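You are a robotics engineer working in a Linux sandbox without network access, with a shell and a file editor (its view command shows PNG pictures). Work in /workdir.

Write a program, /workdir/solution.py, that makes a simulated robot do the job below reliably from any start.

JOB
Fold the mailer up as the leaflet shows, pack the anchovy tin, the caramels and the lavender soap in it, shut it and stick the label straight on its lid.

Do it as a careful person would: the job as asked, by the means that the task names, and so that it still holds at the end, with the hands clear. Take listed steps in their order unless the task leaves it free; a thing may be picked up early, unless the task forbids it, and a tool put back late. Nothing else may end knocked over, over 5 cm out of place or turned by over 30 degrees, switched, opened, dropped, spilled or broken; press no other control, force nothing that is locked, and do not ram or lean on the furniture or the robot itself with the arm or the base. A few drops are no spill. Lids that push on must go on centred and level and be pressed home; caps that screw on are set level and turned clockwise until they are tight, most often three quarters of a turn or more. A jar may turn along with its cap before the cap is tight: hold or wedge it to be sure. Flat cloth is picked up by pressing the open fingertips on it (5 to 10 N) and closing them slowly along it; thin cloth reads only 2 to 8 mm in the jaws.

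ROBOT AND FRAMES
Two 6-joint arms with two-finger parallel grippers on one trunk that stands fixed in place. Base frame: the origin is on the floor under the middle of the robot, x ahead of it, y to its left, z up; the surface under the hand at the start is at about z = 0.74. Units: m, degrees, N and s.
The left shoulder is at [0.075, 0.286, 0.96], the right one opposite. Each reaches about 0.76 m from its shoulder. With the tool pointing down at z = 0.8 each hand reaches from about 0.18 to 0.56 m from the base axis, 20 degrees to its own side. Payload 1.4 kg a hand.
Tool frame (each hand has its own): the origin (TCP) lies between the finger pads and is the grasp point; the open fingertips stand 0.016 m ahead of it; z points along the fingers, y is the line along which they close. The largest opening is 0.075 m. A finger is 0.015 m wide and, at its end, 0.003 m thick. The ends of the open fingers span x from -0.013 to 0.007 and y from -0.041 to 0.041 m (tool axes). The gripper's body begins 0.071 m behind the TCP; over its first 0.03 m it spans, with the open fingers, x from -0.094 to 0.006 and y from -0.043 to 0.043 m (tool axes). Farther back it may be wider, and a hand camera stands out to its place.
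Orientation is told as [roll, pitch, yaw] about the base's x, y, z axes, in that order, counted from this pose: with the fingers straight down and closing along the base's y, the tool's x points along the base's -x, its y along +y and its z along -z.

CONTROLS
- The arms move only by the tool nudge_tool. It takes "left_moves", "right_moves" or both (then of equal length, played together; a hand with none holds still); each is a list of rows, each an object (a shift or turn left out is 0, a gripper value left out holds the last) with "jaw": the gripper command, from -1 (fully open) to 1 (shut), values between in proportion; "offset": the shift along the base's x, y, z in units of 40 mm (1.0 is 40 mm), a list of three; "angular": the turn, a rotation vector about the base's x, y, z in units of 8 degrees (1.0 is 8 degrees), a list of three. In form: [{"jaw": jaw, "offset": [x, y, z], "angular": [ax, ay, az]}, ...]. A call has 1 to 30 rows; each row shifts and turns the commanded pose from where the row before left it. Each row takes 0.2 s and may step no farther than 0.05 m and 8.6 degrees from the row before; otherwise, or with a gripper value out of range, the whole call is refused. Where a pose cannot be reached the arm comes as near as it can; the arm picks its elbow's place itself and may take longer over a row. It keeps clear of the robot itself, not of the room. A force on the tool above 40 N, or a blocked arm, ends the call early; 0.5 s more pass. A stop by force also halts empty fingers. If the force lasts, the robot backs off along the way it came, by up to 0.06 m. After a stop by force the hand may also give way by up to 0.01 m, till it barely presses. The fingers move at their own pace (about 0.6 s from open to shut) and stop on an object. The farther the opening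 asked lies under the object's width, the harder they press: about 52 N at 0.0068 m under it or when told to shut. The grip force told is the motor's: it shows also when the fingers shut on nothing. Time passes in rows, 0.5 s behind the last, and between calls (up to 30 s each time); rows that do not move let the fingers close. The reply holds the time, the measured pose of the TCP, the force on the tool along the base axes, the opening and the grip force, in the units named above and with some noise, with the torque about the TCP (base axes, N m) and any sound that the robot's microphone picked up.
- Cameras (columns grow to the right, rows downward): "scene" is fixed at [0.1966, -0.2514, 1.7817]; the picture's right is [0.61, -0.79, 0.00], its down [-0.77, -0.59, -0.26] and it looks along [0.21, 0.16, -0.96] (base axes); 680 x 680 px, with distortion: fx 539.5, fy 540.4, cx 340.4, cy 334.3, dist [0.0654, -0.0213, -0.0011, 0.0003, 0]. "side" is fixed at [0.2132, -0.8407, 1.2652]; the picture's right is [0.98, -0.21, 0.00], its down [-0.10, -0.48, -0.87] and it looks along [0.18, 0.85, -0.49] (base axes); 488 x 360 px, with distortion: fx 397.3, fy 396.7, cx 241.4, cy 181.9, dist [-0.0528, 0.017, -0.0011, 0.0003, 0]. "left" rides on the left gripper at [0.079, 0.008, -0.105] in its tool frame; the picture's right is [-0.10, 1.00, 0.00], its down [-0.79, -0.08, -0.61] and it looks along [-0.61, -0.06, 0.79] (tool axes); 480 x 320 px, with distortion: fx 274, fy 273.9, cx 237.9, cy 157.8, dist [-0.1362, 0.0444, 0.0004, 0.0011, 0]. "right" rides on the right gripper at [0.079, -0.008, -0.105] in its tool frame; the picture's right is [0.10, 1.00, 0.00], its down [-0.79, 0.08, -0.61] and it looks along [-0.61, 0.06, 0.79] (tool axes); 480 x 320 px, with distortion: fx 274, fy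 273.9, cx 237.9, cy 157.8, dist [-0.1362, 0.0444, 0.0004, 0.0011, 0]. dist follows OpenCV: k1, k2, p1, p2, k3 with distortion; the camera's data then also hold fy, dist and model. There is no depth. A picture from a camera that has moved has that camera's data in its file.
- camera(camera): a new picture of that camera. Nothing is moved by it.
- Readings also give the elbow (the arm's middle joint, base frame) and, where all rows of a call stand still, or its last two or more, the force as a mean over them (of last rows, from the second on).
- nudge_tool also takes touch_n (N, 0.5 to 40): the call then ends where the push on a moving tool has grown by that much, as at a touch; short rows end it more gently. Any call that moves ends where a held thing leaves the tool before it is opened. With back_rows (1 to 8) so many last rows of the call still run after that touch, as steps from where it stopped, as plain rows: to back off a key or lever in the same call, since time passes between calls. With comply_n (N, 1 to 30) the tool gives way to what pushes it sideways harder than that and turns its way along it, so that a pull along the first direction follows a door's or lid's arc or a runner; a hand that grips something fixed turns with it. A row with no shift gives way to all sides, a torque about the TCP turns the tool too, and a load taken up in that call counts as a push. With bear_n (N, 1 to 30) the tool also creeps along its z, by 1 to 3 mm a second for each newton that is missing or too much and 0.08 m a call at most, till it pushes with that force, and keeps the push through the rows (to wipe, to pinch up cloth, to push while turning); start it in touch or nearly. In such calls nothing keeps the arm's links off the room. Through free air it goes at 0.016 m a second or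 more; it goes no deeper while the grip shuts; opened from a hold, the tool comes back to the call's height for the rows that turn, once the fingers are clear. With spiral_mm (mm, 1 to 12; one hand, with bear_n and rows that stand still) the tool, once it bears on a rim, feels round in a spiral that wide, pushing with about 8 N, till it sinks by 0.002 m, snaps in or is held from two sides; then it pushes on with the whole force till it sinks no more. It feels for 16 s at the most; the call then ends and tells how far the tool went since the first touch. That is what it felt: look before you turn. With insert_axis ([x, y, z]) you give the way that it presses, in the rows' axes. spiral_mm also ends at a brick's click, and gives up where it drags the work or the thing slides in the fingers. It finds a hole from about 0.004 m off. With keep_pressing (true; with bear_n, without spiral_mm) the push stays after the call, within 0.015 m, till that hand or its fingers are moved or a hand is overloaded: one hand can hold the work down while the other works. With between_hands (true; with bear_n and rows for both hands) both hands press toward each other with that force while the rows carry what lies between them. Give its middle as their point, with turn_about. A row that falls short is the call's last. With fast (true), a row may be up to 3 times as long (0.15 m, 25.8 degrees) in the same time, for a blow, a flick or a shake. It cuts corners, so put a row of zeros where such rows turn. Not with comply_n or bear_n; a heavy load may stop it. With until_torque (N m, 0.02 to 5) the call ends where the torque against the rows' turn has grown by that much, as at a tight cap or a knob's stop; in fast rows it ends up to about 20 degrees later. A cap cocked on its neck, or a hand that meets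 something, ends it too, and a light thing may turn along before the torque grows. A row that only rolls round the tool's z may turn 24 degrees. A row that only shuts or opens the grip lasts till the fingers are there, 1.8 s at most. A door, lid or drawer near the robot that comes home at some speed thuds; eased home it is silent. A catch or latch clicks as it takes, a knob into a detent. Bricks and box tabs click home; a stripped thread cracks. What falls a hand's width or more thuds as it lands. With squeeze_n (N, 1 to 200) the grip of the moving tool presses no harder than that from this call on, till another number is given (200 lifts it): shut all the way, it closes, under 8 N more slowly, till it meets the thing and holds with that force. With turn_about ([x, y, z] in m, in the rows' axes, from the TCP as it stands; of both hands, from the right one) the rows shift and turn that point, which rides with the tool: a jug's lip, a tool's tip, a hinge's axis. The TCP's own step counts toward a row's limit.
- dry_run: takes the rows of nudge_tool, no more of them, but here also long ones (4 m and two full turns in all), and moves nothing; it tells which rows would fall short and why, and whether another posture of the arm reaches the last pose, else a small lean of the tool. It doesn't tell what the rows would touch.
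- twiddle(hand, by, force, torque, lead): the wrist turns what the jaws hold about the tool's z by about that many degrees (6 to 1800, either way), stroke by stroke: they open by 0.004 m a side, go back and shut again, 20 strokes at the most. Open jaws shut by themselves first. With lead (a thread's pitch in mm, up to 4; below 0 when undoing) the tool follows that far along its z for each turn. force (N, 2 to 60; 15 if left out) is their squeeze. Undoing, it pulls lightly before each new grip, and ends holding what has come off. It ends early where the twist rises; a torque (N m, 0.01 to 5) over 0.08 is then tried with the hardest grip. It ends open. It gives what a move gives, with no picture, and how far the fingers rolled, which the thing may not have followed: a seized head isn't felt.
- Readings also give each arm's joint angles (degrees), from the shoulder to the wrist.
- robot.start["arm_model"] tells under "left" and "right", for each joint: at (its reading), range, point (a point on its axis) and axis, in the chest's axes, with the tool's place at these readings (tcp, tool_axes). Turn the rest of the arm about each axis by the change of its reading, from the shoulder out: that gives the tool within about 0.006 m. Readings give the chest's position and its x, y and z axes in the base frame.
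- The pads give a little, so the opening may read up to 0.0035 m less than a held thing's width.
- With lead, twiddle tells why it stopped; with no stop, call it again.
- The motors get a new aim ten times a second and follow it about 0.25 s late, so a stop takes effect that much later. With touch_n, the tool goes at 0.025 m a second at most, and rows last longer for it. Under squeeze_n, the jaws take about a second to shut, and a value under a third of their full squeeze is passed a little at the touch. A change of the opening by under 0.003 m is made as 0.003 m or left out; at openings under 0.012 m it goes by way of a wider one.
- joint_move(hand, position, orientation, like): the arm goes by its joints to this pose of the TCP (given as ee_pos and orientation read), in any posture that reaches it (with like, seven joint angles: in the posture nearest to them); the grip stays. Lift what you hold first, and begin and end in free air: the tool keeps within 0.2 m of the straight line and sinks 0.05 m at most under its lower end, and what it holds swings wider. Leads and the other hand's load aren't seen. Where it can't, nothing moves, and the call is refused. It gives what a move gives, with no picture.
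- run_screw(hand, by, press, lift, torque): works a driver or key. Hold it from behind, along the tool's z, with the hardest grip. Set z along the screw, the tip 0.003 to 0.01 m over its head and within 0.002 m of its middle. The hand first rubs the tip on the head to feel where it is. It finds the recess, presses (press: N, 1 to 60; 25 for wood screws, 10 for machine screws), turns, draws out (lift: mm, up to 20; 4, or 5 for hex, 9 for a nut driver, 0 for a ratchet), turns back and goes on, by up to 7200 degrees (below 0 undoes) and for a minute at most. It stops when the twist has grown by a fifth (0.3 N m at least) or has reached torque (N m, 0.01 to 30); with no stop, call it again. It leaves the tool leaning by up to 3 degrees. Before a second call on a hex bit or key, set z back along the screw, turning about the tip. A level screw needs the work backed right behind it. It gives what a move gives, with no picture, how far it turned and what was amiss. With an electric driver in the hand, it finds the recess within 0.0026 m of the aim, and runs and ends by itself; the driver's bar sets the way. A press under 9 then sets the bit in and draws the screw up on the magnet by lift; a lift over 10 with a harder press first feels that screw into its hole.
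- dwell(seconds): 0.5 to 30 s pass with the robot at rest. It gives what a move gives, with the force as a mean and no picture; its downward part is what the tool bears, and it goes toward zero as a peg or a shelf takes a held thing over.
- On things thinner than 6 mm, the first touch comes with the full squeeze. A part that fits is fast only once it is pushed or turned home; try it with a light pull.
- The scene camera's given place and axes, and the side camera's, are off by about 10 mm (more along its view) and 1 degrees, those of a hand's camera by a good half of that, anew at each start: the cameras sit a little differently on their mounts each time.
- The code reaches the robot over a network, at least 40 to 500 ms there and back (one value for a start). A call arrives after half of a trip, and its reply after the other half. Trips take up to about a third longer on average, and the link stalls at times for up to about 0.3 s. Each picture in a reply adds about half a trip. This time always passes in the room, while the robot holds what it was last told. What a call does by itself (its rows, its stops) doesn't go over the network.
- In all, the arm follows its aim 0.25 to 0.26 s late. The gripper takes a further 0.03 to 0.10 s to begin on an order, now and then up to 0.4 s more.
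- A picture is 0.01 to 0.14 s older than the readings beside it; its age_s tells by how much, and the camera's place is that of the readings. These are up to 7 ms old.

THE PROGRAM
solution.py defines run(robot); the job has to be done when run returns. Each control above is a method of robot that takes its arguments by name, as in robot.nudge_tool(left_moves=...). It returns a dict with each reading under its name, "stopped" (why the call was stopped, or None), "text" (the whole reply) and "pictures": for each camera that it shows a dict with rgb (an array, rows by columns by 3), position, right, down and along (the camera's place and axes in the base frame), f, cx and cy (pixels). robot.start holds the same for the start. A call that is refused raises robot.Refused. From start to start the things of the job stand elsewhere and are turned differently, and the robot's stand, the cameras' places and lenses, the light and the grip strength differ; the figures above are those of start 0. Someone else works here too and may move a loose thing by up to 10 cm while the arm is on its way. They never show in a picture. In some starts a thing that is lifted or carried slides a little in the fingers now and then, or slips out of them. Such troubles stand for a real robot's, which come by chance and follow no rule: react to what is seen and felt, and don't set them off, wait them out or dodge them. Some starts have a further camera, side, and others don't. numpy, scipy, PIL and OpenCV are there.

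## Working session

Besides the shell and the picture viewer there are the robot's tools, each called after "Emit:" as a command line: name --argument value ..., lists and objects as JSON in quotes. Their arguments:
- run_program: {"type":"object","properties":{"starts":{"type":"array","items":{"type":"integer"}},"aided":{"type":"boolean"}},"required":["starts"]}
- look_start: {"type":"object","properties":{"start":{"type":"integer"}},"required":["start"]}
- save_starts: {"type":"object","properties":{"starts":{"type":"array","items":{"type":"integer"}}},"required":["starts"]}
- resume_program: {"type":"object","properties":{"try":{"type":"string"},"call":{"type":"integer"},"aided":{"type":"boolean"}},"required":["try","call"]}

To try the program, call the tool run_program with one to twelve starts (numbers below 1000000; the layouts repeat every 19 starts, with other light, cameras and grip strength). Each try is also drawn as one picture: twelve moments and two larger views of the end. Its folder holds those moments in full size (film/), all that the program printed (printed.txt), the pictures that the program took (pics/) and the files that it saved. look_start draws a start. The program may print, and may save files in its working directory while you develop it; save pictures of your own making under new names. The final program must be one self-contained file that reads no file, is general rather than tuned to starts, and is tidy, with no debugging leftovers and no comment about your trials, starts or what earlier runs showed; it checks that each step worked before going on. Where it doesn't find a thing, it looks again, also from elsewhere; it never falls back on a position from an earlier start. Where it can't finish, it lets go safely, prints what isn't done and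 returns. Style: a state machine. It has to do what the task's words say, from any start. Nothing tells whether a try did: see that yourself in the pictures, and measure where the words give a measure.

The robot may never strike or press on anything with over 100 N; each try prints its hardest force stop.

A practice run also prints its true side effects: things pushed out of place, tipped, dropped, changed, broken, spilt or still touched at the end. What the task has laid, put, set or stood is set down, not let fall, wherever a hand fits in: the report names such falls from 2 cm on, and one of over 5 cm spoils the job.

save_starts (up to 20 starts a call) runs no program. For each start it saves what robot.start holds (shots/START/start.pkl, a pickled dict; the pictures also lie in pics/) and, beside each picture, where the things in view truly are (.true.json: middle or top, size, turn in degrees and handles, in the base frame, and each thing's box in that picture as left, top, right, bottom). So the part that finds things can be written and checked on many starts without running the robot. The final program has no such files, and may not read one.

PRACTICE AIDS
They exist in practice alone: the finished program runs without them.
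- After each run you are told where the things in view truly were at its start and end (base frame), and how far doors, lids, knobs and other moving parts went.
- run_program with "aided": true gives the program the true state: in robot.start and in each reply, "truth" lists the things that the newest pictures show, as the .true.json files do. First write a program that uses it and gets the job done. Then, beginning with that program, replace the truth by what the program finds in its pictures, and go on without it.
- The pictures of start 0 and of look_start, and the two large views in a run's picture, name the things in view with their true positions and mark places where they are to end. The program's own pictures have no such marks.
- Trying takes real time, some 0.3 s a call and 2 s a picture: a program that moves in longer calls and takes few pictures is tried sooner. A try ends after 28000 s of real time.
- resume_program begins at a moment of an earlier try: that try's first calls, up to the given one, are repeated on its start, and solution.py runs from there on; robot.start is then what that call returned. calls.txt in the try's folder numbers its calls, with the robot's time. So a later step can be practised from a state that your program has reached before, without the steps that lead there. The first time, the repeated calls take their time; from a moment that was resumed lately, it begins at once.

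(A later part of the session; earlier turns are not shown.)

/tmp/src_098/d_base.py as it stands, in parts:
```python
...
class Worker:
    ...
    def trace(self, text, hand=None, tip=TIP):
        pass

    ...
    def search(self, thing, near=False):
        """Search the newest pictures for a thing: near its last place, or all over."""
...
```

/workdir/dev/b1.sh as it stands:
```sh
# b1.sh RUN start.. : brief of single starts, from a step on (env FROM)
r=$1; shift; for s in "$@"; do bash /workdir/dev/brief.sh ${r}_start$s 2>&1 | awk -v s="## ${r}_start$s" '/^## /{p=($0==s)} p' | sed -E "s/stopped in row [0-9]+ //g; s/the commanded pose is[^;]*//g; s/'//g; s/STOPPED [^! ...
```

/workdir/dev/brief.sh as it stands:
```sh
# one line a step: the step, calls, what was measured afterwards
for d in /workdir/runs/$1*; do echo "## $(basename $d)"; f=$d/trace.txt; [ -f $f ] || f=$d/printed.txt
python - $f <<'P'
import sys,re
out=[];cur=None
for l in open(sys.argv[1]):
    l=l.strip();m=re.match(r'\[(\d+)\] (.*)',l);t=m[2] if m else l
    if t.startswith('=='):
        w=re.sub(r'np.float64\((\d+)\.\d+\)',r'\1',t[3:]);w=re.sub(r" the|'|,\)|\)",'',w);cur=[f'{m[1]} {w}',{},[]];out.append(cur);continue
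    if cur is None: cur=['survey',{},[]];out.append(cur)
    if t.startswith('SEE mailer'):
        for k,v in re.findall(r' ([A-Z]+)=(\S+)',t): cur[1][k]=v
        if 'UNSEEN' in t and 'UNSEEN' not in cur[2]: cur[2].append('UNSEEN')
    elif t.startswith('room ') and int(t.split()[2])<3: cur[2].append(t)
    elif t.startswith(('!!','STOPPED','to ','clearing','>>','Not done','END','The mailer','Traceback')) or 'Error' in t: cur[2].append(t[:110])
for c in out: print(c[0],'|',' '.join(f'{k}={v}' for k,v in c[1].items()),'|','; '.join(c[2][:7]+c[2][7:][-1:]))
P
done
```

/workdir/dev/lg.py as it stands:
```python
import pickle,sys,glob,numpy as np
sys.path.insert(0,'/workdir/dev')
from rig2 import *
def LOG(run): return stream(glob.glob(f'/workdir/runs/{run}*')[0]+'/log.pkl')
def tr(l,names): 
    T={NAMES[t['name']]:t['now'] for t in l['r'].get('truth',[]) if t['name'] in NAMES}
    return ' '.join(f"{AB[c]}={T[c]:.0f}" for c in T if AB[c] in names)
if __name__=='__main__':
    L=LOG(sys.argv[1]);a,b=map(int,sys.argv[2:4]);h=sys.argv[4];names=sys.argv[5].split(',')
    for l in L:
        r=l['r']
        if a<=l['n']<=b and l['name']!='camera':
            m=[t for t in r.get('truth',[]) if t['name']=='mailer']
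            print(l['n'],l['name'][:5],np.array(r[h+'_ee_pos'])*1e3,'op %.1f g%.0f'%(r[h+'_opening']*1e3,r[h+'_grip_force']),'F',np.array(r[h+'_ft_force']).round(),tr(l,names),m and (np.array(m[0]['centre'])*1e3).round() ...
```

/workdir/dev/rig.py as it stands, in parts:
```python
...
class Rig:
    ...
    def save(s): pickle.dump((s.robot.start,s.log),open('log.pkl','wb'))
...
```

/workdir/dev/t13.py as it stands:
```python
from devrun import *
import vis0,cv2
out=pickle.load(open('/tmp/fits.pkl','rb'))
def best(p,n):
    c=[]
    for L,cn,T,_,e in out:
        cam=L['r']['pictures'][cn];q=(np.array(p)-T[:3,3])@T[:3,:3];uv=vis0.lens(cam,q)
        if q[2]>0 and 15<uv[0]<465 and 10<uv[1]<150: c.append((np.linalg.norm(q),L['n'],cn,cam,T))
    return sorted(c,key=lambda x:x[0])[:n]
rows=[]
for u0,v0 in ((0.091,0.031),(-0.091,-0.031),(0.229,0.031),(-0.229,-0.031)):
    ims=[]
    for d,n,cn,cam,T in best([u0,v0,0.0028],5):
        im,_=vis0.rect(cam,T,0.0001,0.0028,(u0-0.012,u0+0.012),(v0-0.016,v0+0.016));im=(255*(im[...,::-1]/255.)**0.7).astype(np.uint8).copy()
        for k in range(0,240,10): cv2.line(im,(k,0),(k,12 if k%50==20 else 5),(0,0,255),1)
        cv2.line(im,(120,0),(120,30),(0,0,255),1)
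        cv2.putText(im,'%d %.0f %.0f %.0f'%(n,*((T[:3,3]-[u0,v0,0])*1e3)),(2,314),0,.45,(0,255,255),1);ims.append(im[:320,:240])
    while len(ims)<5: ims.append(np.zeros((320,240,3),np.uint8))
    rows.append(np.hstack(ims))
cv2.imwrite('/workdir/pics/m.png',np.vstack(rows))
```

```bash
cd /workdir; ls runs/098_start4 runs/098_start4/film | head -60; ls shots | head -30; sed -n '1,400p' runs/098_start4/trace.txt | grep -v "locate\|search" | cut -c1-230 | tail -90
```

```text
runs/098_start4:
calls.txt
ctx_185.pkl
ctx_343.pkl
ctx_381.pkl
ctx_58.pkl
ctx_79.pkl
film
film.png
log.pkl
looks.pkl
pics
printed.txt
solution.py
trace.txt

runs/098_start4/film:
00_0s.png
01_47s.png
02_95s.png
03_188s.png
04_240s.png
05_298s.png
06_387s.png
07_421s.png
08_449s.png
09_491s.png
10_564s.png
11_612s.png
0
1
10
11
12
13
14
15
16
17
18
2
3
4
5
6
7
8
9
  [223] hold l 0 of 216 [98.8 78.1 17.2] room 45 34
  [225] room l 45
  [226] hold r 0 of 162 [ -83.5 -134.7   17.2] room 46 34
  [228] room r 49
  [232] SEE mailer  318 129 y40.6 err 6 -0 1.6 0.2s
  [234] lags [ 2.1  6.8 -7.5 -0.2]
  [235] lags [-0.4  2.1  9.1  5.4]
  [236] lags [  0.    2.  -14.9  -3. ]
  [239] SEE mailer  350 182 y34.1 err 5 -0 1.1 0.1s
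  [240] lags [-0.9 -2.3 -9.6 -4.4]
  [241] lags [-0.2  0.6 14.6  7.2]
  [242] lags [  0.1  -0.6 -17.   -5.6]
  [245] SEE mailer  353 188 y34.7 err 5 -0 1.7 0.2s
  [251] SEE mailer  353 188 y34.7 err 5 0 1.7 0.2s
  [251] hold l 0 of 216 [93.4 82.8 17.2] room 46 34
  [253] room l 49
  [254] hold r 0 of 162 [ -77.8 -139.5   17.2] room 46 34
  [256] room r 49
  [260] SEE mailer  351 188 y34.6 err 3 -0 1.6 0.2s
  [262] lags [ -2.   -3.5 -14.   -2.1]
  [263] lags [-0.9 -0.  -1.3 -0.8]
  [265] SEE mailer  364 192 y37.7 err 4 1 1.7 0.2s
  [266] lags [ 2.5 -2.3 -4.3 -0.5]
  [267] lags [ 0.1 -0.9  3.7 -0.5]
  [268] lags [ 0.2 -1.1 -0.2  5.3]
  [271] SEE mailer  368 191 y40.7 err 4 1 1.7 0.1s
  [277] SEE mailer  368 190 y40.7 err 4 0 1.7 0.3s
  [277] hold l 0 of 216 [94.5 81.8 17.2] room 46 34
  [279] room l 49
  [280] hold r 0 of 162 [ -87.4 -131.3   17.2] room 46 34
  [282] room r 49
  [286] SEE mailer  367 190 y40.6 err 3 0 1.6 F=-3 0.2s
  [288] lags [-4.9 -2.7 -3.9 -0.3]
  [289] lags [ 1.7 -0.2 13.4  4.6]
  [290] lags [-0.2 -1.3 -2.   3.6]
  [293] SEE mailer  376 191 y44.3 err 3 1 1.3 F=-0 0.1s
  [299] SEE mailer  376 191 y44.2 err 3 1 1.2 0.3s
  [301] room l 57
  [304] room r 115
  [305] rooms [   2.5 -835. ]
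  [305] == crease the front and back walls ('right',)
  [306] room r 50
  [310] SEE mailer  376 191 y44.3 err 3 1 1.3 0.2s
  [311] room l 34
  [315] SEE mailer  376 192 y44.2 err 3 2 1.2 0.2s
  [319] down r [-137.6  -33.9    4.5] miss [ 8.8 -2.1 -4.5] felt [ 2.  -0.1 -5.9]
  [321] edge r [-118.7  -36.8    5.5] miss [-2.1  0.8 -1. ] felt [ 8.4  0.2 -3.6]
  [324] down r [-126.6  -30.5    5.1] miss [-2.2 -5.5 -5.1] felt [ 0.5 -0.7 -4.9]
  [326] edge r [-118.9  -35.6    5.3] miss [-1.9 -0.4 -0.3] felt [ 8.  -0.1 -4.4]
   [328] STOPPED stopped in row 7 (right hand): the arm was blocked (hand on something outside); the commanded pose is now the measured one
  !! stopped in row 7 (right hand): the arm was blocked (hand on something outside); the commanded pose is now the measured one ['swing', 'follow', 'follow', 'send', 'play']
While working: stopped in row 7 (right hand): the arm was blocked (hand on something outside); the commanded pose is now the measured one
  [335] room r 114
  [338] room l 57
  [343] SEE mailer  376 190 y44.4 err 2 0 1.4 0.3s
  [343] scan back -0 0 0
  [343] scan front 0 0 0
  [343] SEE mailer  376 190 y44.4 err 2 0 1.4 0.3s
  [343] SEE feeder  399 -259 y7.6 err 10 5 0.6 0.1s
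  [343] SEE anchovy tin  196 454 y151.8 err -3 -4 2.8 0.0s
  [343] SEE caramels  379 632 y10.3 err -3 -2 1.3 0.0s
  [343] SEE lavender soap  282 -291 y42.8 err 11 2 0.8 0.0s
--- snapshot at call 343
  [343] rooms [   1.7 -838.4]
  [343] station for 1 steps
  [343] == crease the front and back walls ('right',)
  [344] room r 52
  [348] SEE mailer  376 191 y44.3 err 2 1 1.3 0.2s
  [349] room l 35
  [353] SEE mailer  376 191 y44.3 err 2 1 1.3 0.1s
  [357] down r [-135.7  -35.3    4.3] miss [ 6.9 -0.7 -4.3] felt [ 1.4  0.1 -5.5]
  [359] edge r [-119.4  -37.4    5. ] miss [-1.4  1.4 -0.7] felt [ 8.   0.2 -3.1]
  [362] down r [-131.2  -32.6    4.3] miss [ 2.4 -3.4 -4.3] felt [ 0.9 -0.4 -4.9]
  [364] edge r [-119.7  -36.     4.5] miss [-1.1  0.  -0.2] felt [ 8.2  0.  -4.6]
   [366] STOPPED stopped in row 7 (right hand): the arm was blocked (hand on something outside); the commanded pose is now the measured one
  !! stopped in row 7 (right hand): the arm was blocked (hand on something outside); the commanded pose is now the measured one ['swing', 'follow', 'follow', 'send', 'play']
While working: stopped in row 7 (right hand): the arm was blocked (hand on something outside); the commanded pose is now the measured one
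  [373] room r 115
  [376] room l 57
  [381] SEE mailer  377 189 y44.4 err 2 -1 1.4 0.3s
  [381] scan back -0 0 2
  [381] scan front 0 4 0
  [381] SEE mailer  377 189 y44.4 err 2 -1 1.4 0.3s
  [381] SEE feeder  398 -259 y7.5 err 9 5 0.5 0.1s
  [381] SEE anchovy tin  196 454 y151.7 err -3 -4 2.7 0.0s
  [381] SEE caramels  379 634 y10.4 err -3 -0 1.4 0.0s
  [381] SEE lavender soap  281 -290 y42.8 err 10 3 0.8 0.0s
--- snapshot at call 381
END arranging 381 893s 17:34  | 375 190 742 y43 t0
cpu 122s mem 277MB
```

```bash
cd /workdir; python - <<'P'
from PIL import Image
a=[Image.open(f'shots/{n}/pics/000_scene.png').convert('RGB') for n in (4,1)]
W=sum(i.width for i in a);im=Image.new('RGB',(W,a[0].height));x=0
for i in a: im.paste(i,(x,0));x+=i.width
im.save('/tmp/v.png')
P
sed -n '1,400p' runs/098_start4/trace.txt | grep -v "locate\|search\|lags" | cut -c1-200 | sed -n '18,75p'
```

```text
  [58] SEE mailer  273 38 y-8.4 err 11 -2 0.6 1.1s
  [58] SEE feeder  404 -261 y7.5 err 15 3 0.5 4.8s
  [58] SEE anchovy tin  201 451 y152.1 err 2 -7 3.1 6.2s
  [58] SEE caramels  393 364 y10.1 err 5 -3 1.1 5.9s
  [58] SEE lavender soap  287 -292 y42.5 err 16 1 0.5 5.5s
--- snapshot at call 58
  [58] rooms [-60.6 -45. ]
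  [58] station for 1 steps
  [58] to [345. 200.] 36 in 21
  [58] clearing anchovy tin
  [62] SEE anchovy tin  201 451 y151.8 err 2 -7 2.8 0.1s
  [63] room l -12
   [64] >> left hand out of reach, approached as far as the arm can: row 20 (row 20: the arm would meet the robot's body; short by 0.017 m and 2.0 degrees)
  [66] SEE anchovy tin  199 455 y151.4 err 0 -3 2.4 0.0s
   [67] >> left hand out of reach, approached as far as the arm can: row 1 (row 1: the arm would meet the robot's body; short by 0.037 m and 1.0 degrees)
  !! an arm fell short of its path ['clear_away', 'drag', 'go', 'follow', 'send']
While arranging: an arm fell short of its path
  [72] room l 67
  [74] room r 49
  [79] SEE mailer  271 38 y-8.4 err 9 -2 0.6 0.3s
  [79] scan back 0 0 0
  [79] scan front -1 8 2
  [79] SEE mailer  271 37 y-8.5 err 9 -3 0.5 0.3s
  [79] SEE feeder  402 -264 y7.7 err 13 0 0.7 0.1s
  [79] SEE anchovy tin  199 451 y151.1 err 0 -7 2.1 0.0s
  [79] SEE caramels  391 363 y10.1 err 3 -4 1.1 0.1s
  [79] SEE lavender soap  284 -294 y42.1 err 13 -1 0.1 0.1s
--- snapshot at call 79
  [79] rooms [-60.6 -45.5]
  [79] station for 1 steps
  [79] to [380. 170.] 48 in 23
  [79] clearing caramels
  [83] SEE caramels  391 364 y10.2 err 3 -3 1.2 0.0s
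  [84] room l 31
  [87] SEE caramels  391 365 y10.2 err 3 -2 1.2 0.1s
  [94] dragged l [ 17.  602.6  22.7] miss [-3.  -5.6 -2.4] felt [-1.4 -2.5 -3.8]
  [102] SEE caramels  377 630 y10.2 err -5 -4 1.2 0.1s
  [104] room l 69
  [105] hold l 1 of 216 [ 69.1 133.2  17. ] room 46 26
  [106] room l 49
  [107] hold r 3 of 108 [  68.4 -130.    17.5] room 41 34
  [108] room r 41
  [112] SEE mailer  271 39 y-8.3 err 9 -1 0.7 0.2s
  [119] SEE mailer  266 68 y5.8 err 9 -1 0.8 0.2s
  [122] SEE mailer  261 73 y8.0 err 8 -2 1.0 0.2s
  [128] SEE mailer  261 74 y8.1 err 8 -1 1.1 0.3s
  [128] hold l 13 of 216 [123.7 104.6  17. ] room 45 33
  [130] room l 48
  [131] hold r 49 of 216 [   0.2 -169.6   18. ] room 17 34
  [133] room r 19
  [137] SEE mailer  261 74 y8.0 err 8 -1 1.0 0.2s
  [144] SEE mailer  265 51 y39.4 err 10 -2 1.4 0.1s
  [148] SEE mailer  267 53 y40.8 err 10 -2 1.8 0.2s
  [154] SEE mailer  268 53 y41.5 err 10 -2 1.5 0.1s
  [160] SEE mailer  268 53 y41.5 err 10 -2 1.5 0.2s
  [160] hold l 0 of 216 [123.7  65.2  17.2] room 20 34
  [162] room l 20
  [163] hold r 0 of 162 [ -66.4 -140.    17.2] room 46 34
```

View /tmp/v.png

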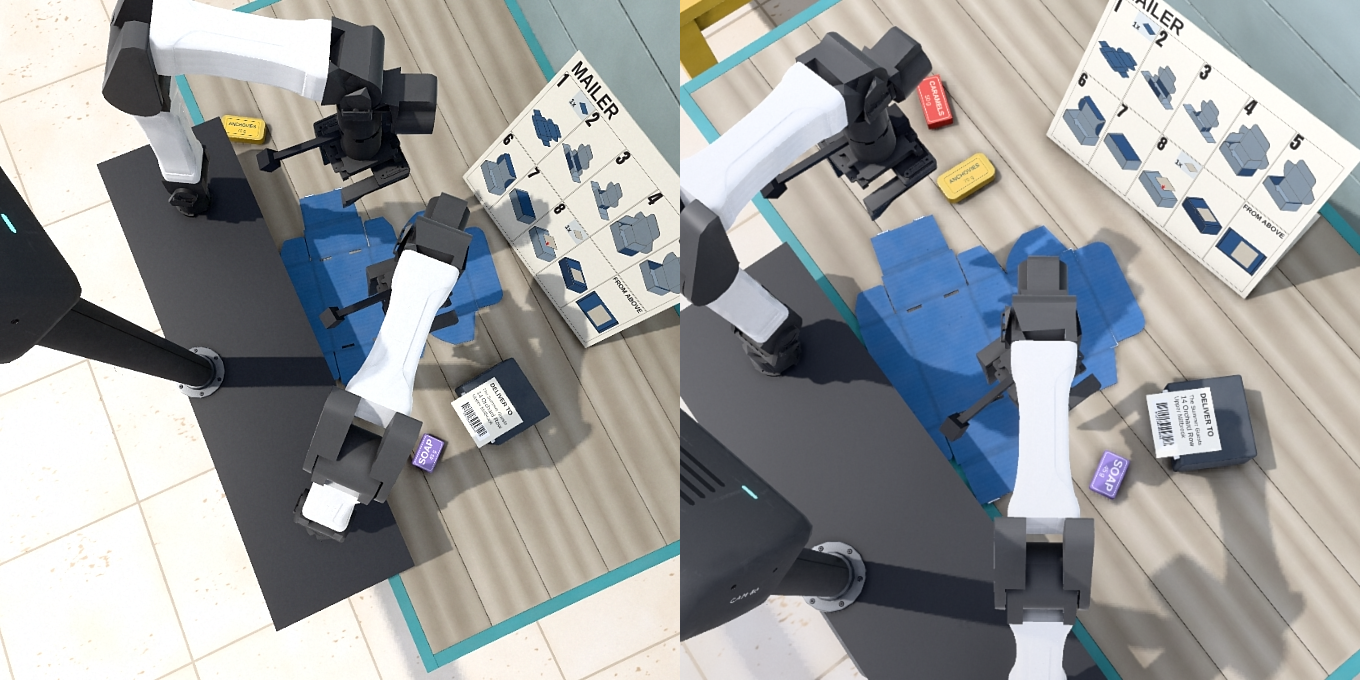

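```bash
cd /workdir/dev; cat blk2.py; cat /tmp/t13.py; grep -h "blocked" ../runs/09[4-8]*/trace.txt | grep '!!' | sed -E "s/.*\((\w+) hand\).*measured one/\1/" | sort | uniq -c; grep -l "blocked" ../runs/09[4-8]*/trace.txt
```

```text
"""lead against force, for calls that ended with a long lead"""
from lg import *
from scipy.spatial.transform import Rotation as Ro
def pose(r,h): return frame(r[h+'_ee_pos'],Ro.from_euler('xyz',r[h+'_orientation'],degrees=True).as_matrix()@DOWN)
rows=[]
for run in sorted(glob.glob('/workdir/runs/'+sys.argv[1]+'*')):
    L=stream(run+'/log.pkl');st=stream(run+'/looks.pkl');st=st[0][1] if st[0][0]=='start' else st[0][0]
    C={h:pose(st,h) for h in HANDS};prev=st
    for l in L:
        r=l['r']
        if l['name']=='joint_move': C[l['kw']['hand']]=frame(l['kw']['position'],Ro.from_euler('xyz',l['kw']['orientation'],degrees=True).as_matrix()@DOWN)
        if l['name']!='nudge_tool': continue
        stop=r['stopped'];m=re.search(r'row (\d+)',stop or '')
        for h in HANDS:
            rs=l['kw'].get(h+'_moves',[]);C0=C[h]
            for x in rs[:int(m[1]) if m else 99]: C[h]=moved(C[h],np.r_[np.array(x['offset'])*.04,np.radians(np.array(x['angular'])*8)])
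            blocked=bool(stop and 'blocked' in stop and h in stop)
            if rs and (blocked or not stop):
                P=pose(prev if blocked else r,h);g=gap(C[h],P);F=np.array((prev if blocked else r)[h+'_ft_force'])
                rows.append((blocked,length(g[:3])*1e3,length(F),length(gap(C[h],C0)[:3])*1e3,length(gap(pose(r,h),pose(prev,h))[:3])*1e3,len(rs),length(gap(C0,pose(prev,h))[:3])*1e3,run[18:],l['n']))
        if stop: C={h:pose(r,h) for h in HANDS}
        prev=r
print('lead force cmdmove handmove rows leadbefore')
for b in sorted(rows,key=lambda b:b[1]):
    if b[0] or b[1]>80 and b[2]<19: print('B' if b[0] else ' ','%.0f %.0f %.0f %.0f %d %.0f'%b[1:7],*b[7:],end=' |')
import sys;sys.path.insert(0,'/workdir/dev')
from rig2 import *
w,tr=restore('098_start13',102);w.__class__=top();w.views=[]
w.trace=lambda *a,**k:print(*a[:1])
steps=[s for s in w.agenda() if not s.done]
st,cov=w.best_station(steps);path=w.way_to(st);print(len(path),[ (np.round(T[:2,3]*1e3),round(heading(T))) for T in path[::3]])
part=np.array_split(path[1:], (len(path) + 4) // 6)[0]
pl,_=w.handhold('left',part[-1]);a=w.hands['left'];a.goal=w.box@shifted(pl,0.015*UP);a.opening=0
pr,_=w.handhold('right',part[-1]);print(attitude((w.box@pr)[:3,:3]),attitude((w.box@pl)[:3,:3]), place(w.box@pr,TIP),place(w.box@pl,TIP))
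r=w.router('right',SHUT)
for dz in (0.012,0.02,0.035,0.05):
    P=(w.box@shifted(pr,dz*UP))[None];q=r.arm.posture(P);b=balls_at(r.arm,q,0)
    print(dz,'slack',r.arm.slack(q)*1e3,'robot',((off_robot(r.arm,b)-RADII).min()-0.008)*1e3,'other',(between(b,RADII,r.other,RADII)-0.008)*1e3,'slabs',[round((s.distance(b)-RADII).min()*1e3) for s in r.slabs],np.degrees(q))
print(w.edges,w.spots('right',part[-1]),w.angles)
     12 right ['swing', 'follow', 'follow', 'send', 'play']
../runs/095_start1/trace.txt
../runs/095_start3/trace.txt
../runs/095_start4/trace.txt
../runs/098_start1/trace.txt
../runs/098_start16/trace.txt
../runs/098_start4/trace.txt
```

```bash
cd /workdir/dev; timeout 500 python blk2.py 098 | tr '|' '\n' | tail -50; for r in 098_start1 098_start16 095_start1 095_start3 095_start4; do echo "# $r"; grep -B4 "STOPPED.*blocked" ../runs/$r/trace.txt | grep -v "locate\|SEE" | cut -c1-130; done
```

```text
  81 10 8 4 3 78 start7 209 
  82 10 4 3 3 80 start16 248 
  82 9 34 2 7 63 start6 105 
  82 1 22 1 4 76 start4 172 
  82 11 4 2 2 79 start14 113 
  82 10 9 4 3 77 start14 120 
  82 9 31 32 7 82 start7 177 
  82 11 4 1 2 79 start16 196 
  82 8 38 36 7 80 start7 176 
  82 10 17 15 7 80 start7 660 
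  83 10 8 6 3 80 start3 301 
  84 10 4 1 2 81 start7 210 
B 84 15 31 6 7 72 start4 366 
  84 11 6 4 3 82 start14 114 
  84 3 78 73 7 82 start4 173 
  84 2 47 1 6 37 start4 67 
  84 10 2 2 2 84 start1 248 
  84 11 17 14 7 81 start18 547 
  84 10 7 3 3 80 start1 247 
  84 10 8 5 3 81 start17 114 
B 84 12 25 3 7 73 start1 952 
  85 4 28 27 3 85 start4 176 
  85 11 3 2 2 84 start14 115 
  85 10 4 3 3 84 start1 249 
  85 10 2 3 2 85 start6 142 
  85 10 6 1 3 81 start6 141 
  86 10 3 1 2 84 start7 211 
  86 10 4 3 3 85 start6 143 
  87 10 4 3 3 86 start6 144 
  87 18 113 26 20 3 start17 666 
B 87 11 5 5 3 82 start16 197 
  88 10 4 2 3 86 start7 212 
B 88 17 29 6 7 77 start4 328 
  90 10 6 4 3 88 start7 213 
  90 11 4 4 3 90 start7 214 
  90 13 58 6 18 38 start17 650 
  91 18 97 6 3 0 start18 782 
  92 1 19 1 4 106 start4 174 
  92 19 25 3 3 114 start12 121 
  93 19 29 2 5 66 start1 1104 
  95 19 24 1 5 72 start17 661 
  95 19 30 3 4 69 start17 657 
  95 14 34 2 7 78 start6 94 
  95 4 32 30 3 96 start4 179 
  95 18 24 2 5 73 start17 677 
  96 17 62 3 3 38 start1 334 
  96 4 83 71 7 92 start4 175 
  97 19 69 4 3 34 start18 170 
  98 18 21 1 3 117 start14 91 
  108 8 118 7 17 15 start4 171 
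# 098_start1
  [943] down r [ -15.4 -239.4   -0.1] miss [1.4 4.4 0.1] felt [ 0.2  0.6 -3.1]
  [945] edge r [ -16.2 -224.     0.7] miss [ 2.2 -3.  -0.8] felt [ 0.6  8.7 -5.4]
  [948] down r [ -16.9 -239.9   -0. ] miss [2.9 4.9 0. ] felt [ 0.5  0.6 -3.9]
  [950] edge r [ -16.4 -235.6    0.1] miss [ 2.4  8.6 -0.2] felt [ 0.7 10.4 -7.8]
   [952] STOPPED stopped in row 7 (right hand): the arm was blocked (hand on something outside); the commanded pose is now the mea
# 098_start16
  [193] swing 24 force 3.5 r [-114.6  -34.5    8.8] miss [4.6 4.  3.8] felt [4.4 0.2 2.2]
  [194] swing 28 force 4.3 r [-114.5  -33.8   11.5] miss [6.3 3.3 5.1] felt [ 4.6 -0.   2.4]
  [195] swing 28 force 5.4 r [-113.9  -34.    12.3] miss [5.7 3.4 4.2] felt [5.5 0.3 2.8]
  [196] swing 28 force 6.4 r [-113.6  -34.    12.8] miss [5.3 3.5 3.8] felt [6.1 0.5 3.5]
   [197] STOPPED stopped in row 3 (right hand): the arm was blocked (hand on something outside); the commanded pose is now the mea
# 095_start1
  [201] down r [-136.3  -37.7   -0.6] miss [7.5 1.7 0.6] felt [ 0.6  0.1 -3. ]
  [203] edge r [-115.4  -37.6   -0.1] miss [-5.4  1.6 -0.5] felt [ 7.5  0.3 -2.8]
   [205] STOPPED stopped in row 7 (right hand): the arm was blocked (hand on something outside); the commanded pose is now the mea
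--
  [272] swing 28 force 3.4 r [-110.5  -33.5    9.9] miss [2.2 3.  6.7] felt [ 2.4 -0.3  5.3]
  [273] swing 28 force 4.4 r [-110.   -33.5   10.9] miss [1.7 3.  5.6] felt [ 3.1 -0.2  5.7]
  [274] swing 32 force 5.3 r [-109.1  -32.9   14.4] miss [2.9 2.3 5.9] felt [ 3.2 -0.4  6.7]
  [275] swing 32 force 6.2 r [-108.8  -33.    16. ] miss [2.6 2.4 4.3] felt [4.8 0.1 5.9]
   [276] STOPPED stopped in row 3 (right hand): the arm was blocked (hand on something outside); the commanded pose is now the mea
# 095_start3
  [339] swing 24 force 4.8 r [-114.5  -30.2    8. ] miss [ 4.5 -0.4  4.6] felt [ 3.6 -0.3  6.5]
  [340] swing 28 force 5.7 r [-113.6  -30.    11.8] miss [ 5.4 -0.6  4.7] felt [ 4.1 -0.2  6.8]
  [341] swing 28 force 6.7 r [-113.1  -30.    13.4] miss [ 4.8 -0.6  3.1] felt [ 5.  -0.2  6.9]
  [342] swing 32 force 7.5 r [-111.8  -30.1   17.1] miss [ 5.6 -0.4  3.2] felt [ 5.4 -0.1  7. ]
   [343] STOPPED stopped in row 3 (right hand): the arm was blocked (hand on something outside); the commanded pose is now the mea
--
  [397] swing 32 force 3.8 r [-110.5  -30.1   15.1] miss [ 4.3 -0.5  5.2] felt [ 2.4 -0.2  5.5]
  [398] swing 32 force 4.8 r [-109.5  -30.3   16.9] miss [ 3.3 -0.2  3.4] felt [ 3.9 -0.1  5.1]
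  [399] swing 36 force 5.5 r [-108.5  -30.2   19.6] miss [ 4.6 -0.3  4.4] felt [ 4.  -0.1  5.8]
  [400] swing 36 force 6.4 r [-108.2  -30.4   20.5] miss [ 4.3 -0.1  3.5] felt [ 4.9 -0.1  5.9]
   [401] STOPPED stopped in row 3 (right hand): the arm was blocked (hand on something outside); the commanded pose is now the mea
# 095_start4
  [308] down r [-122.6  -33.8    4.5] miss [-6.2 -2.2 -4.5] felt [-0.1 -0.2 -4.5]
  [310] edge r [-114.8  -37.6    5.2] miss [-6.   1.6 -0.6] felt [ 7.4  0.3 -4.4]
  [313] down r [-132.2  -34.7    4.2] miss [ 3.4 -1.3 -4.2] felt [ 1.  -0.  -5.5]
  [315] edge r [-127.8  -38.7    4.2] miss [7.  2.7 0. ] felt [ 9.2  0.5 -7.3]
   [317] STOPPED stopped in row 7 (right hand): the arm was blocked (hand on something outside); the commanded pose is now the mea
--
  [346] down r [-136.5  -35.1    3.1] miss [ 7.7 -0.9 -3.1] felt [ 1.4 -0.1 -5. ]
  [348] edge r [-115.3  -37.5    3.8] miss [-5.5  1.5 -0.7] felt [ 7.6  0.2 -2.5]
  [351] down r [-127.7  -31.9    3.4] miss [-1.1 -4.1 -3.4] felt [ 0.6 -0.5 -4.5]
  [353] edge r [-115.3  -35.8    3.8] miss [-5.5 -0.2 -0.5] felt [ 7.7  0.  -4.3]
   [355] STOPPED stopped in row 7 (right hand): the arm was blocked (hand on something outside); the commanded pose is now the mea
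--
  [384] down r [-134.3  -34.3    2.7] miss [ 5.5 -1.7 -2.7] felt [ 1.  -0.3 -4.2]
  [386] edge r [-116.4  -36.7    3.6] miss [-4.4  0.7 -0.9] felt [ 7.7  0.1 -2.7]
  [389] down r [-129.3  -31.7    3.2] miss [ 0.5 -4.3 -3.2] felt [ 0.2 -0.7 -4. ]
  [391] edge r [-116.1  -34.5    3.2] miss [-4.7 -1.5  0. ] felt [ 7.6 -0.2 -4.1]
   [393] STOPPED stopped in row 7 (right hand): the arm was blocked (hand on something outside); the commanded pose is now the mea
--
  [422] down r [-132.3  -34.9    2.5] miss [ 3.5 -1.1 -2.5] felt [ 0.9 -0.1 -4.7]
  [424] edge r [-116.7  -36.8    3.3] miss [-4.1  0.8 -0.8] felt [ 7.8  0.1 -3. ]
  [427] down r [-132.1  -32.     2.6] miss [ 3.3 -4.  -2.6] felt [ 0.7 -0.6 -4.1]
  [429] edge r [-116.7  -33.3    3. ] miss [-4.1 -2.7 -0.4] felt [ 7.8 -0.4 -4.4]
   [431] STOPPED stopped in row 7 (right hand): the arm was blocked (hand on something outside); the commanded pose is now the mea
```

```bash
cd /workdir/dev; cat blk.py; cat lg.py | head -30; ls ../runs | sed 's/_start.*//' | uniq -c | tail -12
```

```text
"""Reconstruct the commanded pose and compare with the measured, to learn the criterion of 'blocked'."""
from lg import *
from scipy.spatial.transform import Rotation as Ro
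def pose(r,h): return frame(r[h+'_ee_pos'],Ro.from_euler('xyz',r[h+'_orientation'],degrees=True).as_matrix()@DOWN)
rows=[]
for run in sorted(glob.glob('/workdir/runs/'+sys.argv[1]+'*')):
    L=stream(run+'/log.pkl');st=stream(run+'/looks.pkl');st=st[0][1] if st[0][0]=='start' else st[0][0]
    C={h:pose(st,h) for h in HANDS};A={h:Arm(h,st) for h in HANDS};prev=st
    for l in L:
        r=l['r']
        if l['name']=='joint_move': C[l['kw']['hand']]=frame(l['kw']['position'],Ro.from_euler('xyz',l['kw']['orientation'],degrees=True).as_matrix()@DOWN)
        if l['name']!='nudge_tool': continue
        stop=r['stopped'];m=re.search(r'row (\d+)',stop or '')
        for h in HANDS:
            rs=l['kw'].get(h+'_moves',[])
            for x in rs[:int(m[1]) if m else 99]: C[h]=moved(C[h],np.r_[np.array(x['offset'])*.04,np.radians(np.array(x['angular'])*8)])
            blocked=bool(stop and 'blocked' in stop and h in stop)
            if rs and (blocked or not stop):
                P=pose(prev if blocked else r,h);g=gap(C[h],P);dq=np.degrees(A[h].posture(C[h])-A[h].posture(P))
                if length(g[:3])>0.09 or blocked: rows.append((blocked,length(g[:3])*1e3,np.degrees(length(g[3:])),dq,run[14:],l['n'],len(rs),np.round(r[h+'_ft_force']),np.degrees(A[h].posture(C[h]))))
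        if stop: C={h:pose(r,h) for h in HANDS}
        prev=r
for b in rows:
    if b[0]: print('B %.0f %.0f'%b[1:3],*b[3:])
ok=[b for b in rows if not b[0]]
for j in (1,2,3,4):
    b=max(ok,key=lambda b:abs(b[3][j]));print('max joint',j,'%.0f %.0f'%b[1:3],*b[3:])
for b in sorted(ok,key=lambda b:-b[1])[:2]: print('ok %.0f %.0f'%b[1:3],*b[3:])
import pickle,sys,glob,numpy as np
sys.path.insert(0,'/workdir/dev')
from rig2 import *
def LOG(run): return stream(glob.glob(f'/workdir/runs/{run}*')[0]+'/log.pkl')
def tr(l,names): 
    T={NAMES[t['name']]:t['now'] for t in l['r'].get('truth',[]) if t['name'] in NAMES}
    return ' '.join(f"{AB[c]}={T[c]:.0f}" for c in T if AB[c] in names)
if __name__=='__main__':
    L=LOG(sys.argv[1]);a,b=map(int,sys.argv[2:4]);h=sys.argv[4];names=sys.argv[5].split(',')
    for l in L:
        r=l['r']
        if a<=l['n']<=b and l['name']!='camera':
            m=[t for t in r.get('truth',[]) if t['name']=='mailer']
            print(l['n'],l['name'][:5],np.array(r[h+'_ee_pos'])*1e3,'op %.1f g%.0f'%(r[h+'_opening']*1e3,r[h+'_grip_force']),'F',np.array(r[h+'_ft_force']).round(),tr(l,names),m and (np.array(m[0]['centre'])*1e3).round(),[x[:90] for x in r['text'].split('\n') if x.startswith(('heard','stopped')) or 'short' in x] or '')
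      1 087
      1 088
      1 089
      1 090
      1 091
      1 092
      1 093
      1 094
     12 095
      1 096
      1 097
     12 098
```

```bash
cd /workdir; FROM="raise right side" W=400 bash dev/b1.sh 098 14 15 17 6; tail -40 runs/098_start15/trace.txt | cut -c1-190
```

```text
## 098_start14
566 raise right side (right | RFE=85(84) RBE=79(80) RT=13(10) RI=15(18) RO=40(39) | 
616 roll right side in (right, 8 | F=85(85) B=88(87) RI=3(24) L=-2 LBE=94(91) RO=41 RT=35(16) RBE=81 RW=5(5) | 
690 roll right side in (right, 8 | RI=112(3) F=76(141) B=96(61) RT=52(28) LFE=92(68) LBE=48(104) RO=96(44) | !! (right hand): the force on the tool passed its limit at 42 N (the readings are from after ; UNSEEN; !! the mailer cant be seen [run, drive, advance, checking, expect]; !! not found: mailer [drive, advance, recovering, seek, expect]; !! not found: mailer [drive, advance, recovering, seek,
## 098_start15
614 raise right side (right | RT=14(1) RI=16(27) RO=38(39) | 
664 roll right side in (right, 8 | LBE=80(77) RI=70(74) F=89(90) B=88(88) LW=-0(-1) RT=48(43) RO=52(52) LFE=83(82) | 
738 roll right side in (right, 8 | B=96(75) L=-2(-1) LFE=104 RT=76(20) RO=90(47) RI=90(77) F=68(88) LBE=40(71) | room l -10; !! (right hand): the force on the tool passed its limit at 52 N (the readings are from after; UNSEEN; !! not found: mailer [drive, advance, recovering, seek, expect]; !! not found: mailer [drive, advance, recovering, seek, expect]; !! not found: mailer [drive, advance, recov
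## 098_start17
500 raise right side (right | RT=11(3) RI=13(21) RO=43(43) | 
547 roll right side in (right, 8 | RI=66(68) F=90(89) B=87 LBE=84 LW=3(-1) RFE=85 RT=48(43) LFE=87(82) RO=52(52) | 
621 roll right side in (right, 8 | B=85(87) LFE=83(79) F=89(89) L=0 RT=34(30) RI=74(76) LW=1(-1) RW=2 | room l -11; STOPPED (right hand): the held thing left the tool; ; STOPPED (right hand): the held thing left the tool; 
694 roll right side in (right, 8 | L=-5 B=87(87) LFE=85(81) LBE=81(79) RT=38(34) RI=77(80) LW=-1(-1) | room l -9; !! (right hand): the force on the tool passed its limit at 41 N (the readings are from after ; clearing caramels
787 roll right side in (right, 15 | B=92(79) L=-7(-5) F=96(85) LBE=40 RO=96(51) RT=90(11) RI=90(80) LFE=92 | room l -11; !! (right hand): the force on the tool passed its limit at 51 N (the readings are from after ; UNSEEN; !! not found: mailer [drive, advance, recovering, seek, expect]; END recovering 1172 2983s 18:08 BW=79 FW=85 LBE=69? LFE=54? LOW=3? L=-6 RBE=84 RFE=83 RIW=80 RLW=6 ROW=51 RWT=
## 098_start6
543 raise right side (right | B=79(77) RBE=82(82) RT=14(4) RI=14(23) RO=40(40) | 
593 roll right side in (right, 8 | RI=70(76) F=91(91) B=89 LW=-1(-1) RT=48(42) RO=52(52) L=-2 | 
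666 roll right side in (right, 8 | B=88 RW=1(1) RT=47(35) L=-5 LFE=83(80) RI=70(81) | room l -11; STOPPED (right hand): the held thing left the tool; ; >> right hand short: row 1 (row 1: the arm cant take that pose from 
738 roll right side in (right, 8 | F=76 B=96 RT=88 LFE=84 RO=96 RI=90(106) LBE=40 | room l -7; !! (right hand): the force on the tool passed its limit at 61 N (the readings are from after; !! not found: mailer [drive, advance, recovering, seek, expect]; END recovering 1122 3420s 18:15 BW=78? FW=85? LBE=69? LFE=68? LLW=-4? LOW=4? L=-6? RBE=82? RFE=84? RIW=105? RL
  [1088] scan front 68 68 0
  [1088] scan back 96 96 0
  [1088] scan left front ear 108 104 2
  [1088] scan left back ear 40 40 0
  [1088] locate mailer 400 0.00
  [1088] search mailer 0.38
  [1088] SEE mailer UNSEEN 378 13 y0.5 err 108 235 -37.5 F=68(88) B=96(75) LFE=104 LBE=40(71) RO=90(47) RI=90(77) 2.0s
  [1088] locate mailer 461 0.00
  [1088] search mailer 0.43
  [1088] SEE mailer UNSEEN 378 13 y0.5 err 108 235 -37.5 F=68(88) B=96(75) LFE=108 LBE=40(71) RO=90(47) RI=90(77) 1.9s
  [1088] scan right outer 90 96 8
  [1088] scan right top 76 76 0
  [1088] scan right inner 90 88 0
  [1088] scan front 68 96 -3
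  [1088] scan back 96 80 8
  [1088] scan left front ear 108 68 4
  [1088] scan left back ear 40 60 -1
  [1088] locate mailer 438 0.00
  [1088] search mailer 0.34
  [1088] SEE mailer UNSEEN 378 13 y0.5 err 108 235 -37.5 F=68(88) B=80(75) LFE=68 LBE=40(71) RO=96(47) RI=90(77) 2.0s
  [1096] locate mailer 255 0.00
  [1096] search mailer 0.60
  [1096] locate mailer 256 0.25
  [1096] SEE mailer UNSEEN 378 13 y0.5 err 108 235 -37.5 F=68(88) B=96(75) LFE=104 RO=90(47) RT=76(20) RI=90(77) 7.5s
  [1104] locate mailer 350 0.01
  [1104] search mailer 0.52
  [1104] locate mailer 301 0.13
  [1104] SEE mailer UNSEEN 378 13 y0.5 err 108 235 -37.5 F=68(88) B=96(75) RO=90(47) RT=76(20) RI=90(77) 5.0s
  [1112] locate mailer 216 0.01
  [1112] search mailer 0.54
  [1112] locate mailer 229 0.18
  [1112] SEE mailer UNSEEN 378 13 y0.5 err 108 235 -37.5 F=68(88) B=96(75) RO=90(47) RT=76(20) RI=90(77) 6.2s
  [1120] locate mailer 394 0.01
  [1120] search mailer 0.50
  [1120] locate mailer 482 0.03
  [1120] SEE mailer UNSEEN 378 13 y0.5 err 108 235 -37.5 F=68(88) B=96(75) RO=90(47) RT=76(20) RI=90(77) 4.9s
  !! not found: mailer ['drive', 'advance', 'recovering', 'seek', 'expect']
While recovering: not found: mailer
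END recovering 1120 3103s 18:11 BW=75 FW=88 LBE=71? LFE=66? LOW=5? RBE=82 RFE=84 RIW=77 ROW=47 RWT=20? | 270 -222 741 y38 t0
cpu 390s mem 228MB
```

```bash
cd /workdir; python - <<'P'
import re,glob
for d in sorted(glob.glob('runs/09[58]_start*')):
    cur=None;out=[]
    for l in open(d+'/trace.txt'):
        if '== ' in l:
            cur=None
            if 'roll the' in l: cur=[re.search(r'\[(\d+)\]',l)[1]+l.split('the ')[1][0]];out.append(cur)
        if cur is None: continue
        m=re.search(r'rolled \[.*?\] ([\d.]+) \w \[.*?\] miss \[(.*?)\]',l)
        if m:
            v=[float(x) for x in m[2].split()];cur.append('%2.0f'%((v[1]**2+v[2]**2)**.5));op=float(m[1])*1e3
        m=re.search(r'pinched ([\d.]+)',l)
        if m: cur.append('p%.0f'%(float(m[1])*1e3))
        if 'click' in l and 'CLICK' not in cur: cur.append('CLICK')
        if '!!' in l and '!!' not in cur: cur.append('!!')
    for c in out:
        if '098' in d or 'CLICK' not in c: print(d[5:],*c)
P
```

```text
095_start6 577r  3  3  3  4  7  6  6  8 p9 p9 p9 p9
095_start6 657r  4  4  4  9  4  6 16 !!
095_start6 709r  3  5  3  9  4  5 16 !!
095_start6 760r  2  5  5  9  4  5 17 !!
098_start1 1065r  9 11  9  7  8  8 10  7 p8 p9 CLICK
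098_start1 1316l  2  2  1  2 11 13 12 11 p9 p9 CLICK
098_start12 567r  3  3  1  0  6  7  9 10 p9 p9 CLICK
098_start12 672l  2  2  3  2  8 13 10  9 p9 CLICK p9
098_start14 616r  4  6 11 21 32 37 51 61 p0 p0 p0 p0
098_start14 690r  5  7 14 26 38 46 57 66 p0 p0 !! p0 p0
098_start15 664r  1  4  0  1 11 13 10 10 p8 p10 p9 p9
098_start15 738r  2  0  3  5  8  8  1  6 16 !!
098_start16 740r  2  2  1  1  4  3  6  7 p9 p9 CLICK
098_start16 845l  1  2  2  3 12 15 13 12 p9 p9 CLICK
098_start17 547r  4  4  3  3  5  8  8  7 p8 p9 p8 p9
098_start17 621r  1  2  2  2  9  6  3  6 14 p9 p12 p9 p10
098_start17 694r  1  1  3  3  8 12  3  6 14 p9 p11 p9 p10 !!
098_start17 787r  1  1  2  1 10  8  1  6 16 !!
098_start18 579r  4  4  2  1  5 14 13  9 p9 p9 CLICK
098_start18 752l  2  3  4  3 12 15 11 10 p9 CLICK p9 !!
098_start3 724r  1  2  1  1  2  3  4  5 p8 p9 CLICK
098_start3 829l  2  2  3  2 12 12 10 10 p8 CLICK p9
098_start6 593r  3  4  3  4  9 12 10  9 p9 p10 p9 p9
098_start6 666r  1  1  2  3  8  8  1  5 13 p9 p12 p9 p10
098_start6 738r  4  2  3  4 10 10  1  6 15 !!
098_start7 689r  2  4  2  1  5  8 14 11 p9 p9 CLICK
098_start7 855l  3  3  3  2  7  8  6  7 p9 CLICK p10
```

```bash
cd /workdir/dev; cat rl4.py; for r in 095 096 097 098; do timeout 300 python rl4.py $r 2>&1 | cut -c1-260; done
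```

```text
"""For each roll: walls (from any panel that shows them) at the stops"""
import sys,glob,re,pickle,numpy as np
sys.path.insert(0,'/workdir/dev')
from lg import *
def walls(r,yaw):
    W={}
    for t in r.get('truth',[]):
        w=t['name'].split()
        if w[-1]=='ear' and abs(t['axis'][2])>0.3:
            a=np.array(t['axis'])*np.sign(t['axis'][2]);y=np.radians(yaw+90)
            W.setdefault(w[2][0].upper(),np.degrees(np.arctan2(a[2],(a[0]*np.cos(y)+a[1]*np.sin(y))*(1 if w[2]=='back' else -1))))
    for t in r.get('truth',[]):
        if t['name'] in('mailer front wall','mailer back wall'): W[t['name'][7].upper()]=t['now']
    return W
for pat in sys.argv[1:]:
  for d in sorted(glob.glob('/workdir/runs/%s*'%pat)):
    LL=stream(d+'/log.pkl');L={l['n']:l for l in LL};yaw={};y=0
    for l in LL:
        for t in l['r'].get('truth',[]):
            if t['name']=='mailer': y=t['yaw']
        yaw[l['n']]=y
    side=None;out=[];seen=set()
    for line in open(d+'/trace.txt'):
        m=re.search(r'== roll the (\w+)',line)
        if m:
            if out: print(' '.join(out))
            side=m[1] if m[1] not in seen else None;seen.add(m[1]);out=[d[-11:].replace('_start','_').strip('/'),side[0].upper()] if side else []
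        elif '== ' in line: side=None
        m=re.match(r'\s*\[(\d+)\] rolled \[(150|85|81|77|75)\b.*\] [\d.]+ [lr] \[(.*?)\] miss',line)
        if side and m:
            n=int(m[1]);r=L[n]['r'];T={NAMES[t['name']]:t['now'] for t in r.get('truth',[]) if t['name'] in NAMES};W=walls(r,yaw[n])
            g=lambda k,f='%.0f':f%T[k] if k in T else '?'
            out.append(f"| {' '.join(f'{k}{v:.1f}' for k,v in sorted(W.items()))} {g(side+' top')}/{g(side+' inner')}")
    if out: print(' '.join(out))
095_0 R | B84.2 F85.4 4/16 | B82.5 F84.2 30/31 | B83.7 F84.2 83/32 | B84.3 F84.3 90/43 | B84.9 F84.9 94/60
095_0 L | B88.3 F87.7 5/22 | B88.3 F87.7 29/42 | B88.3 F87.7 82/40 | B88.3 F87.7 98/43 | B88.3 F88.3 98/61
095_10 R | B83.7 F84.9 8/20 | B82.0 F83.1 26/40 | B82.0 F83.1 65/43 | B82.5 F83.1 71/64 | B83.7 F83.7 80/77
095_10 L | B87.7 F87.7 4/14 | B87.7 F87.7 36/27 | B87.7 F87.7 95/25 | B87.7 F87.7 99/38 | B87.7 F88.3 98/59
095_11 R | B85.4 F84.3 5/26 | B84.2 F83.1 28/51 | B84.2 F83.1 75/51 | B84.2 F83.7 87/56 | B84.3 F84.3 90/68
095_11 L | B87.7 F87.7 5/25 | B87.7 F87.7 26/50 | B87.7 F87.7 81/49 | B87.7 F87.7 95/54 | B87.7 F87.7 98/61
095_2 R | B83.6 F86.5 4/22 | B82.5 F85.4 32/42 | B82.5 F85.4 67/43 | B83.1 F85.4 77/66 | B84.2 F85.4 88/72
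095_2 L | B87.7 F88.3 6/20 | B87.7 F88.3 26/41 | B87.7 F88.3 87/40 | B87.7 F88.3 98/49 | B87.7 F88.3 98/62
095_3 R | B84.9 F86.0 4/26 | B82.5 F84.8 26/50 | B83.1 F84.7 72/50 | B83.7 F84.7 86/57 | B84.5 F84.7 92/66
095_3 L | B87.7 F88.0 1/26 | B87.7 F88.3 28/49 | B87.7 F88.3 81/48 | B87.7 F88.1 96/52 | B87.7 F88.1 98/62
095_6 R | B82.5 F85.4 4/24 | B80.8 F83.7 24/48 | B80.8 F83.7 68/50 | B81.4 F83.7 75/61 | B82.0 F83.7 72/86
095_7 R | B83.1 F84.3 1/23 | B81.9 F83.6 18/49 | B81.9 F83.6 64/52 | B83.1 F83.6 71/76 | B83.1 F83.6 75/84
095_7 L | B88.3 F87.7 5/24 | B88.3 F87.7 38/43 | B88.3 F87.7 88/42 | B88.3 F87.7 95/47 | B88.3 F87.7 98/60
095_8 R | B84.9 F85.4 7/20 | B83.1 F84.2 30/38 | B83.1 F84.2 77/38 | B83.7 F84.2 88/48 | B84.3 F84.3 91/68
095_8 L | B87.7 F87.7 7/21 | B87.7 F87.7 30/41 | B87.7 F87.7 86/40 | B87.7 F88.3 98/47 | B87.7 F88.3 98/60
095_9 R | B84.9 F86.0 3/25 | B83.1 F84.2 30/43 | B83.1 F84.2 77/44 | B83.7 F84.2 87/52 | B84.3 F84.3 90/66
095_9 L | B87.7 F88.3 1/27 | B87.7 F88.3 37/48 | B87.7 F88.3 81/51 | B87.7 F88.3 90/59 | B87.7 F88.3 98/62
096_6 R | B91.7 F87.7 4/24 | B91.7 F87.7 19/51 | B91.1 F87.7 60/61 | B91.1 F87.7 74/68 | B91.1 F87.8 76/83
097_6 R | B91.7 F88.3 4/24 | B91.1 F88.3 22/49 | B91.1 F88.3 66/51 | B91.1 F88.3 72/67 | B91.1 F88.1 77/82
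098_1 R | B90.6 F89.4 12/13 | B90.6 F89.4 32/28 | B90.6 F89.4 89/30 | B90.6 F89.4 98/43 | B90.6 F89.7 98/59
098_1 L | B88.9 F87.6 1/16 | B88.9 F87.6 38/30 | B88.9 F88.2 98/28 | B88.9 F88.2 98/44 | B88.9 F88.2 98/60
098_12 R | B92.3 F90.6 1/26 | B91.7 F90.6 18/53 | B91.7 F90.6 55/64 | B91.1 F91.1 71/71 | B91.1 F91.0 73/86
098_12 L | B88.3 F90.0 5/23 | B88.3 F90.0 27/46 | B88.3 F90.0 80/44 | B88.3 F90.0 96/50 | B88.3 F90.0 98/60
098_14 R | B92.3 F88.3 10/18 | B92.3 F90.6 2/-6 | B92.3 F91.1 9/2 | B92.3 F91.1 9/2 | B92.3 F87.9 14/12
098_15 R | B91.7 F90.0 1/27 | B91.7 F90.0 15/58 | B91.7 F90.0 37/98 | B91.7 F90.0 36/113 | B91.7 F90.3 32/127
098_16 R | B91.7 F89.4 1/17 | B91.7 F89.4 28/36 | B91.1 F90.0 67/38 | B91.1 F90.0 70/63 | B91.1 F89.8 73/86
098_16 L | B88.3 F90.0 5/22 | B88.3 F90.0 35/43 | B88.3 F90.0 84/44 | B88.3 F90.0 98/49 | B88.3 F90.0 98/62
098_17 R | B92.1 F91.1 3/21 | B91.7 F91.1 32/40 | B91.1 F91.1 66/45 | B91.1 F91.2 79/61 | B91.1 F91.3 76/83
098_18 R | B92.3 F88.3 1/19 | B91.7 F88.3 24/39 | B91.7 F88.9 66/40 | B91.1 F88.8 85/65 | B91.1 F88.9 84/74
098_18 L | B88.9 F87.7 5/24 | B88.9 F87.7 37/38 | B88.9 F87.7 87/42 | B88.9 F87.7 98/49 | B88.9 F87.7 98/61
098_3 R | B92.3 F90.0 1/16 | B91.7 F90.0 25/33 | B91.5 F90.0 67/34 | B91.1 F89.9 69/55 | B91.1 F90.0 71/86
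098_3 L | B87.7 F89.3 5/24 | B87.7 F89.3 30/45 | B87.7 F89.3 86/45 | B87.7 F89.3 98/48 | B87.8 F89.3 98/61
098_6 R | B92.3 F90.6 4/23 | B91.7 F90.6 18/54 | B91.7 F90.6 20/110 | B91.7 F90.6 18/127 | B91.7 F90.9 18/137
098_7 R | B91.7 F88.3 3/22 | B91.1 F88.9 21/45 | B91.1 F88.9 66/47 | B91.1 F88.9 72/73 | B91.1 F88.9 76/83
098_7 L | B90.0 F87.7 6/23 | B90.0 F87.7 27/42 | B90.0 F87.7 82/41 | B90.0 F87.7 95/41 | B90.0 F87.7 98/59
```

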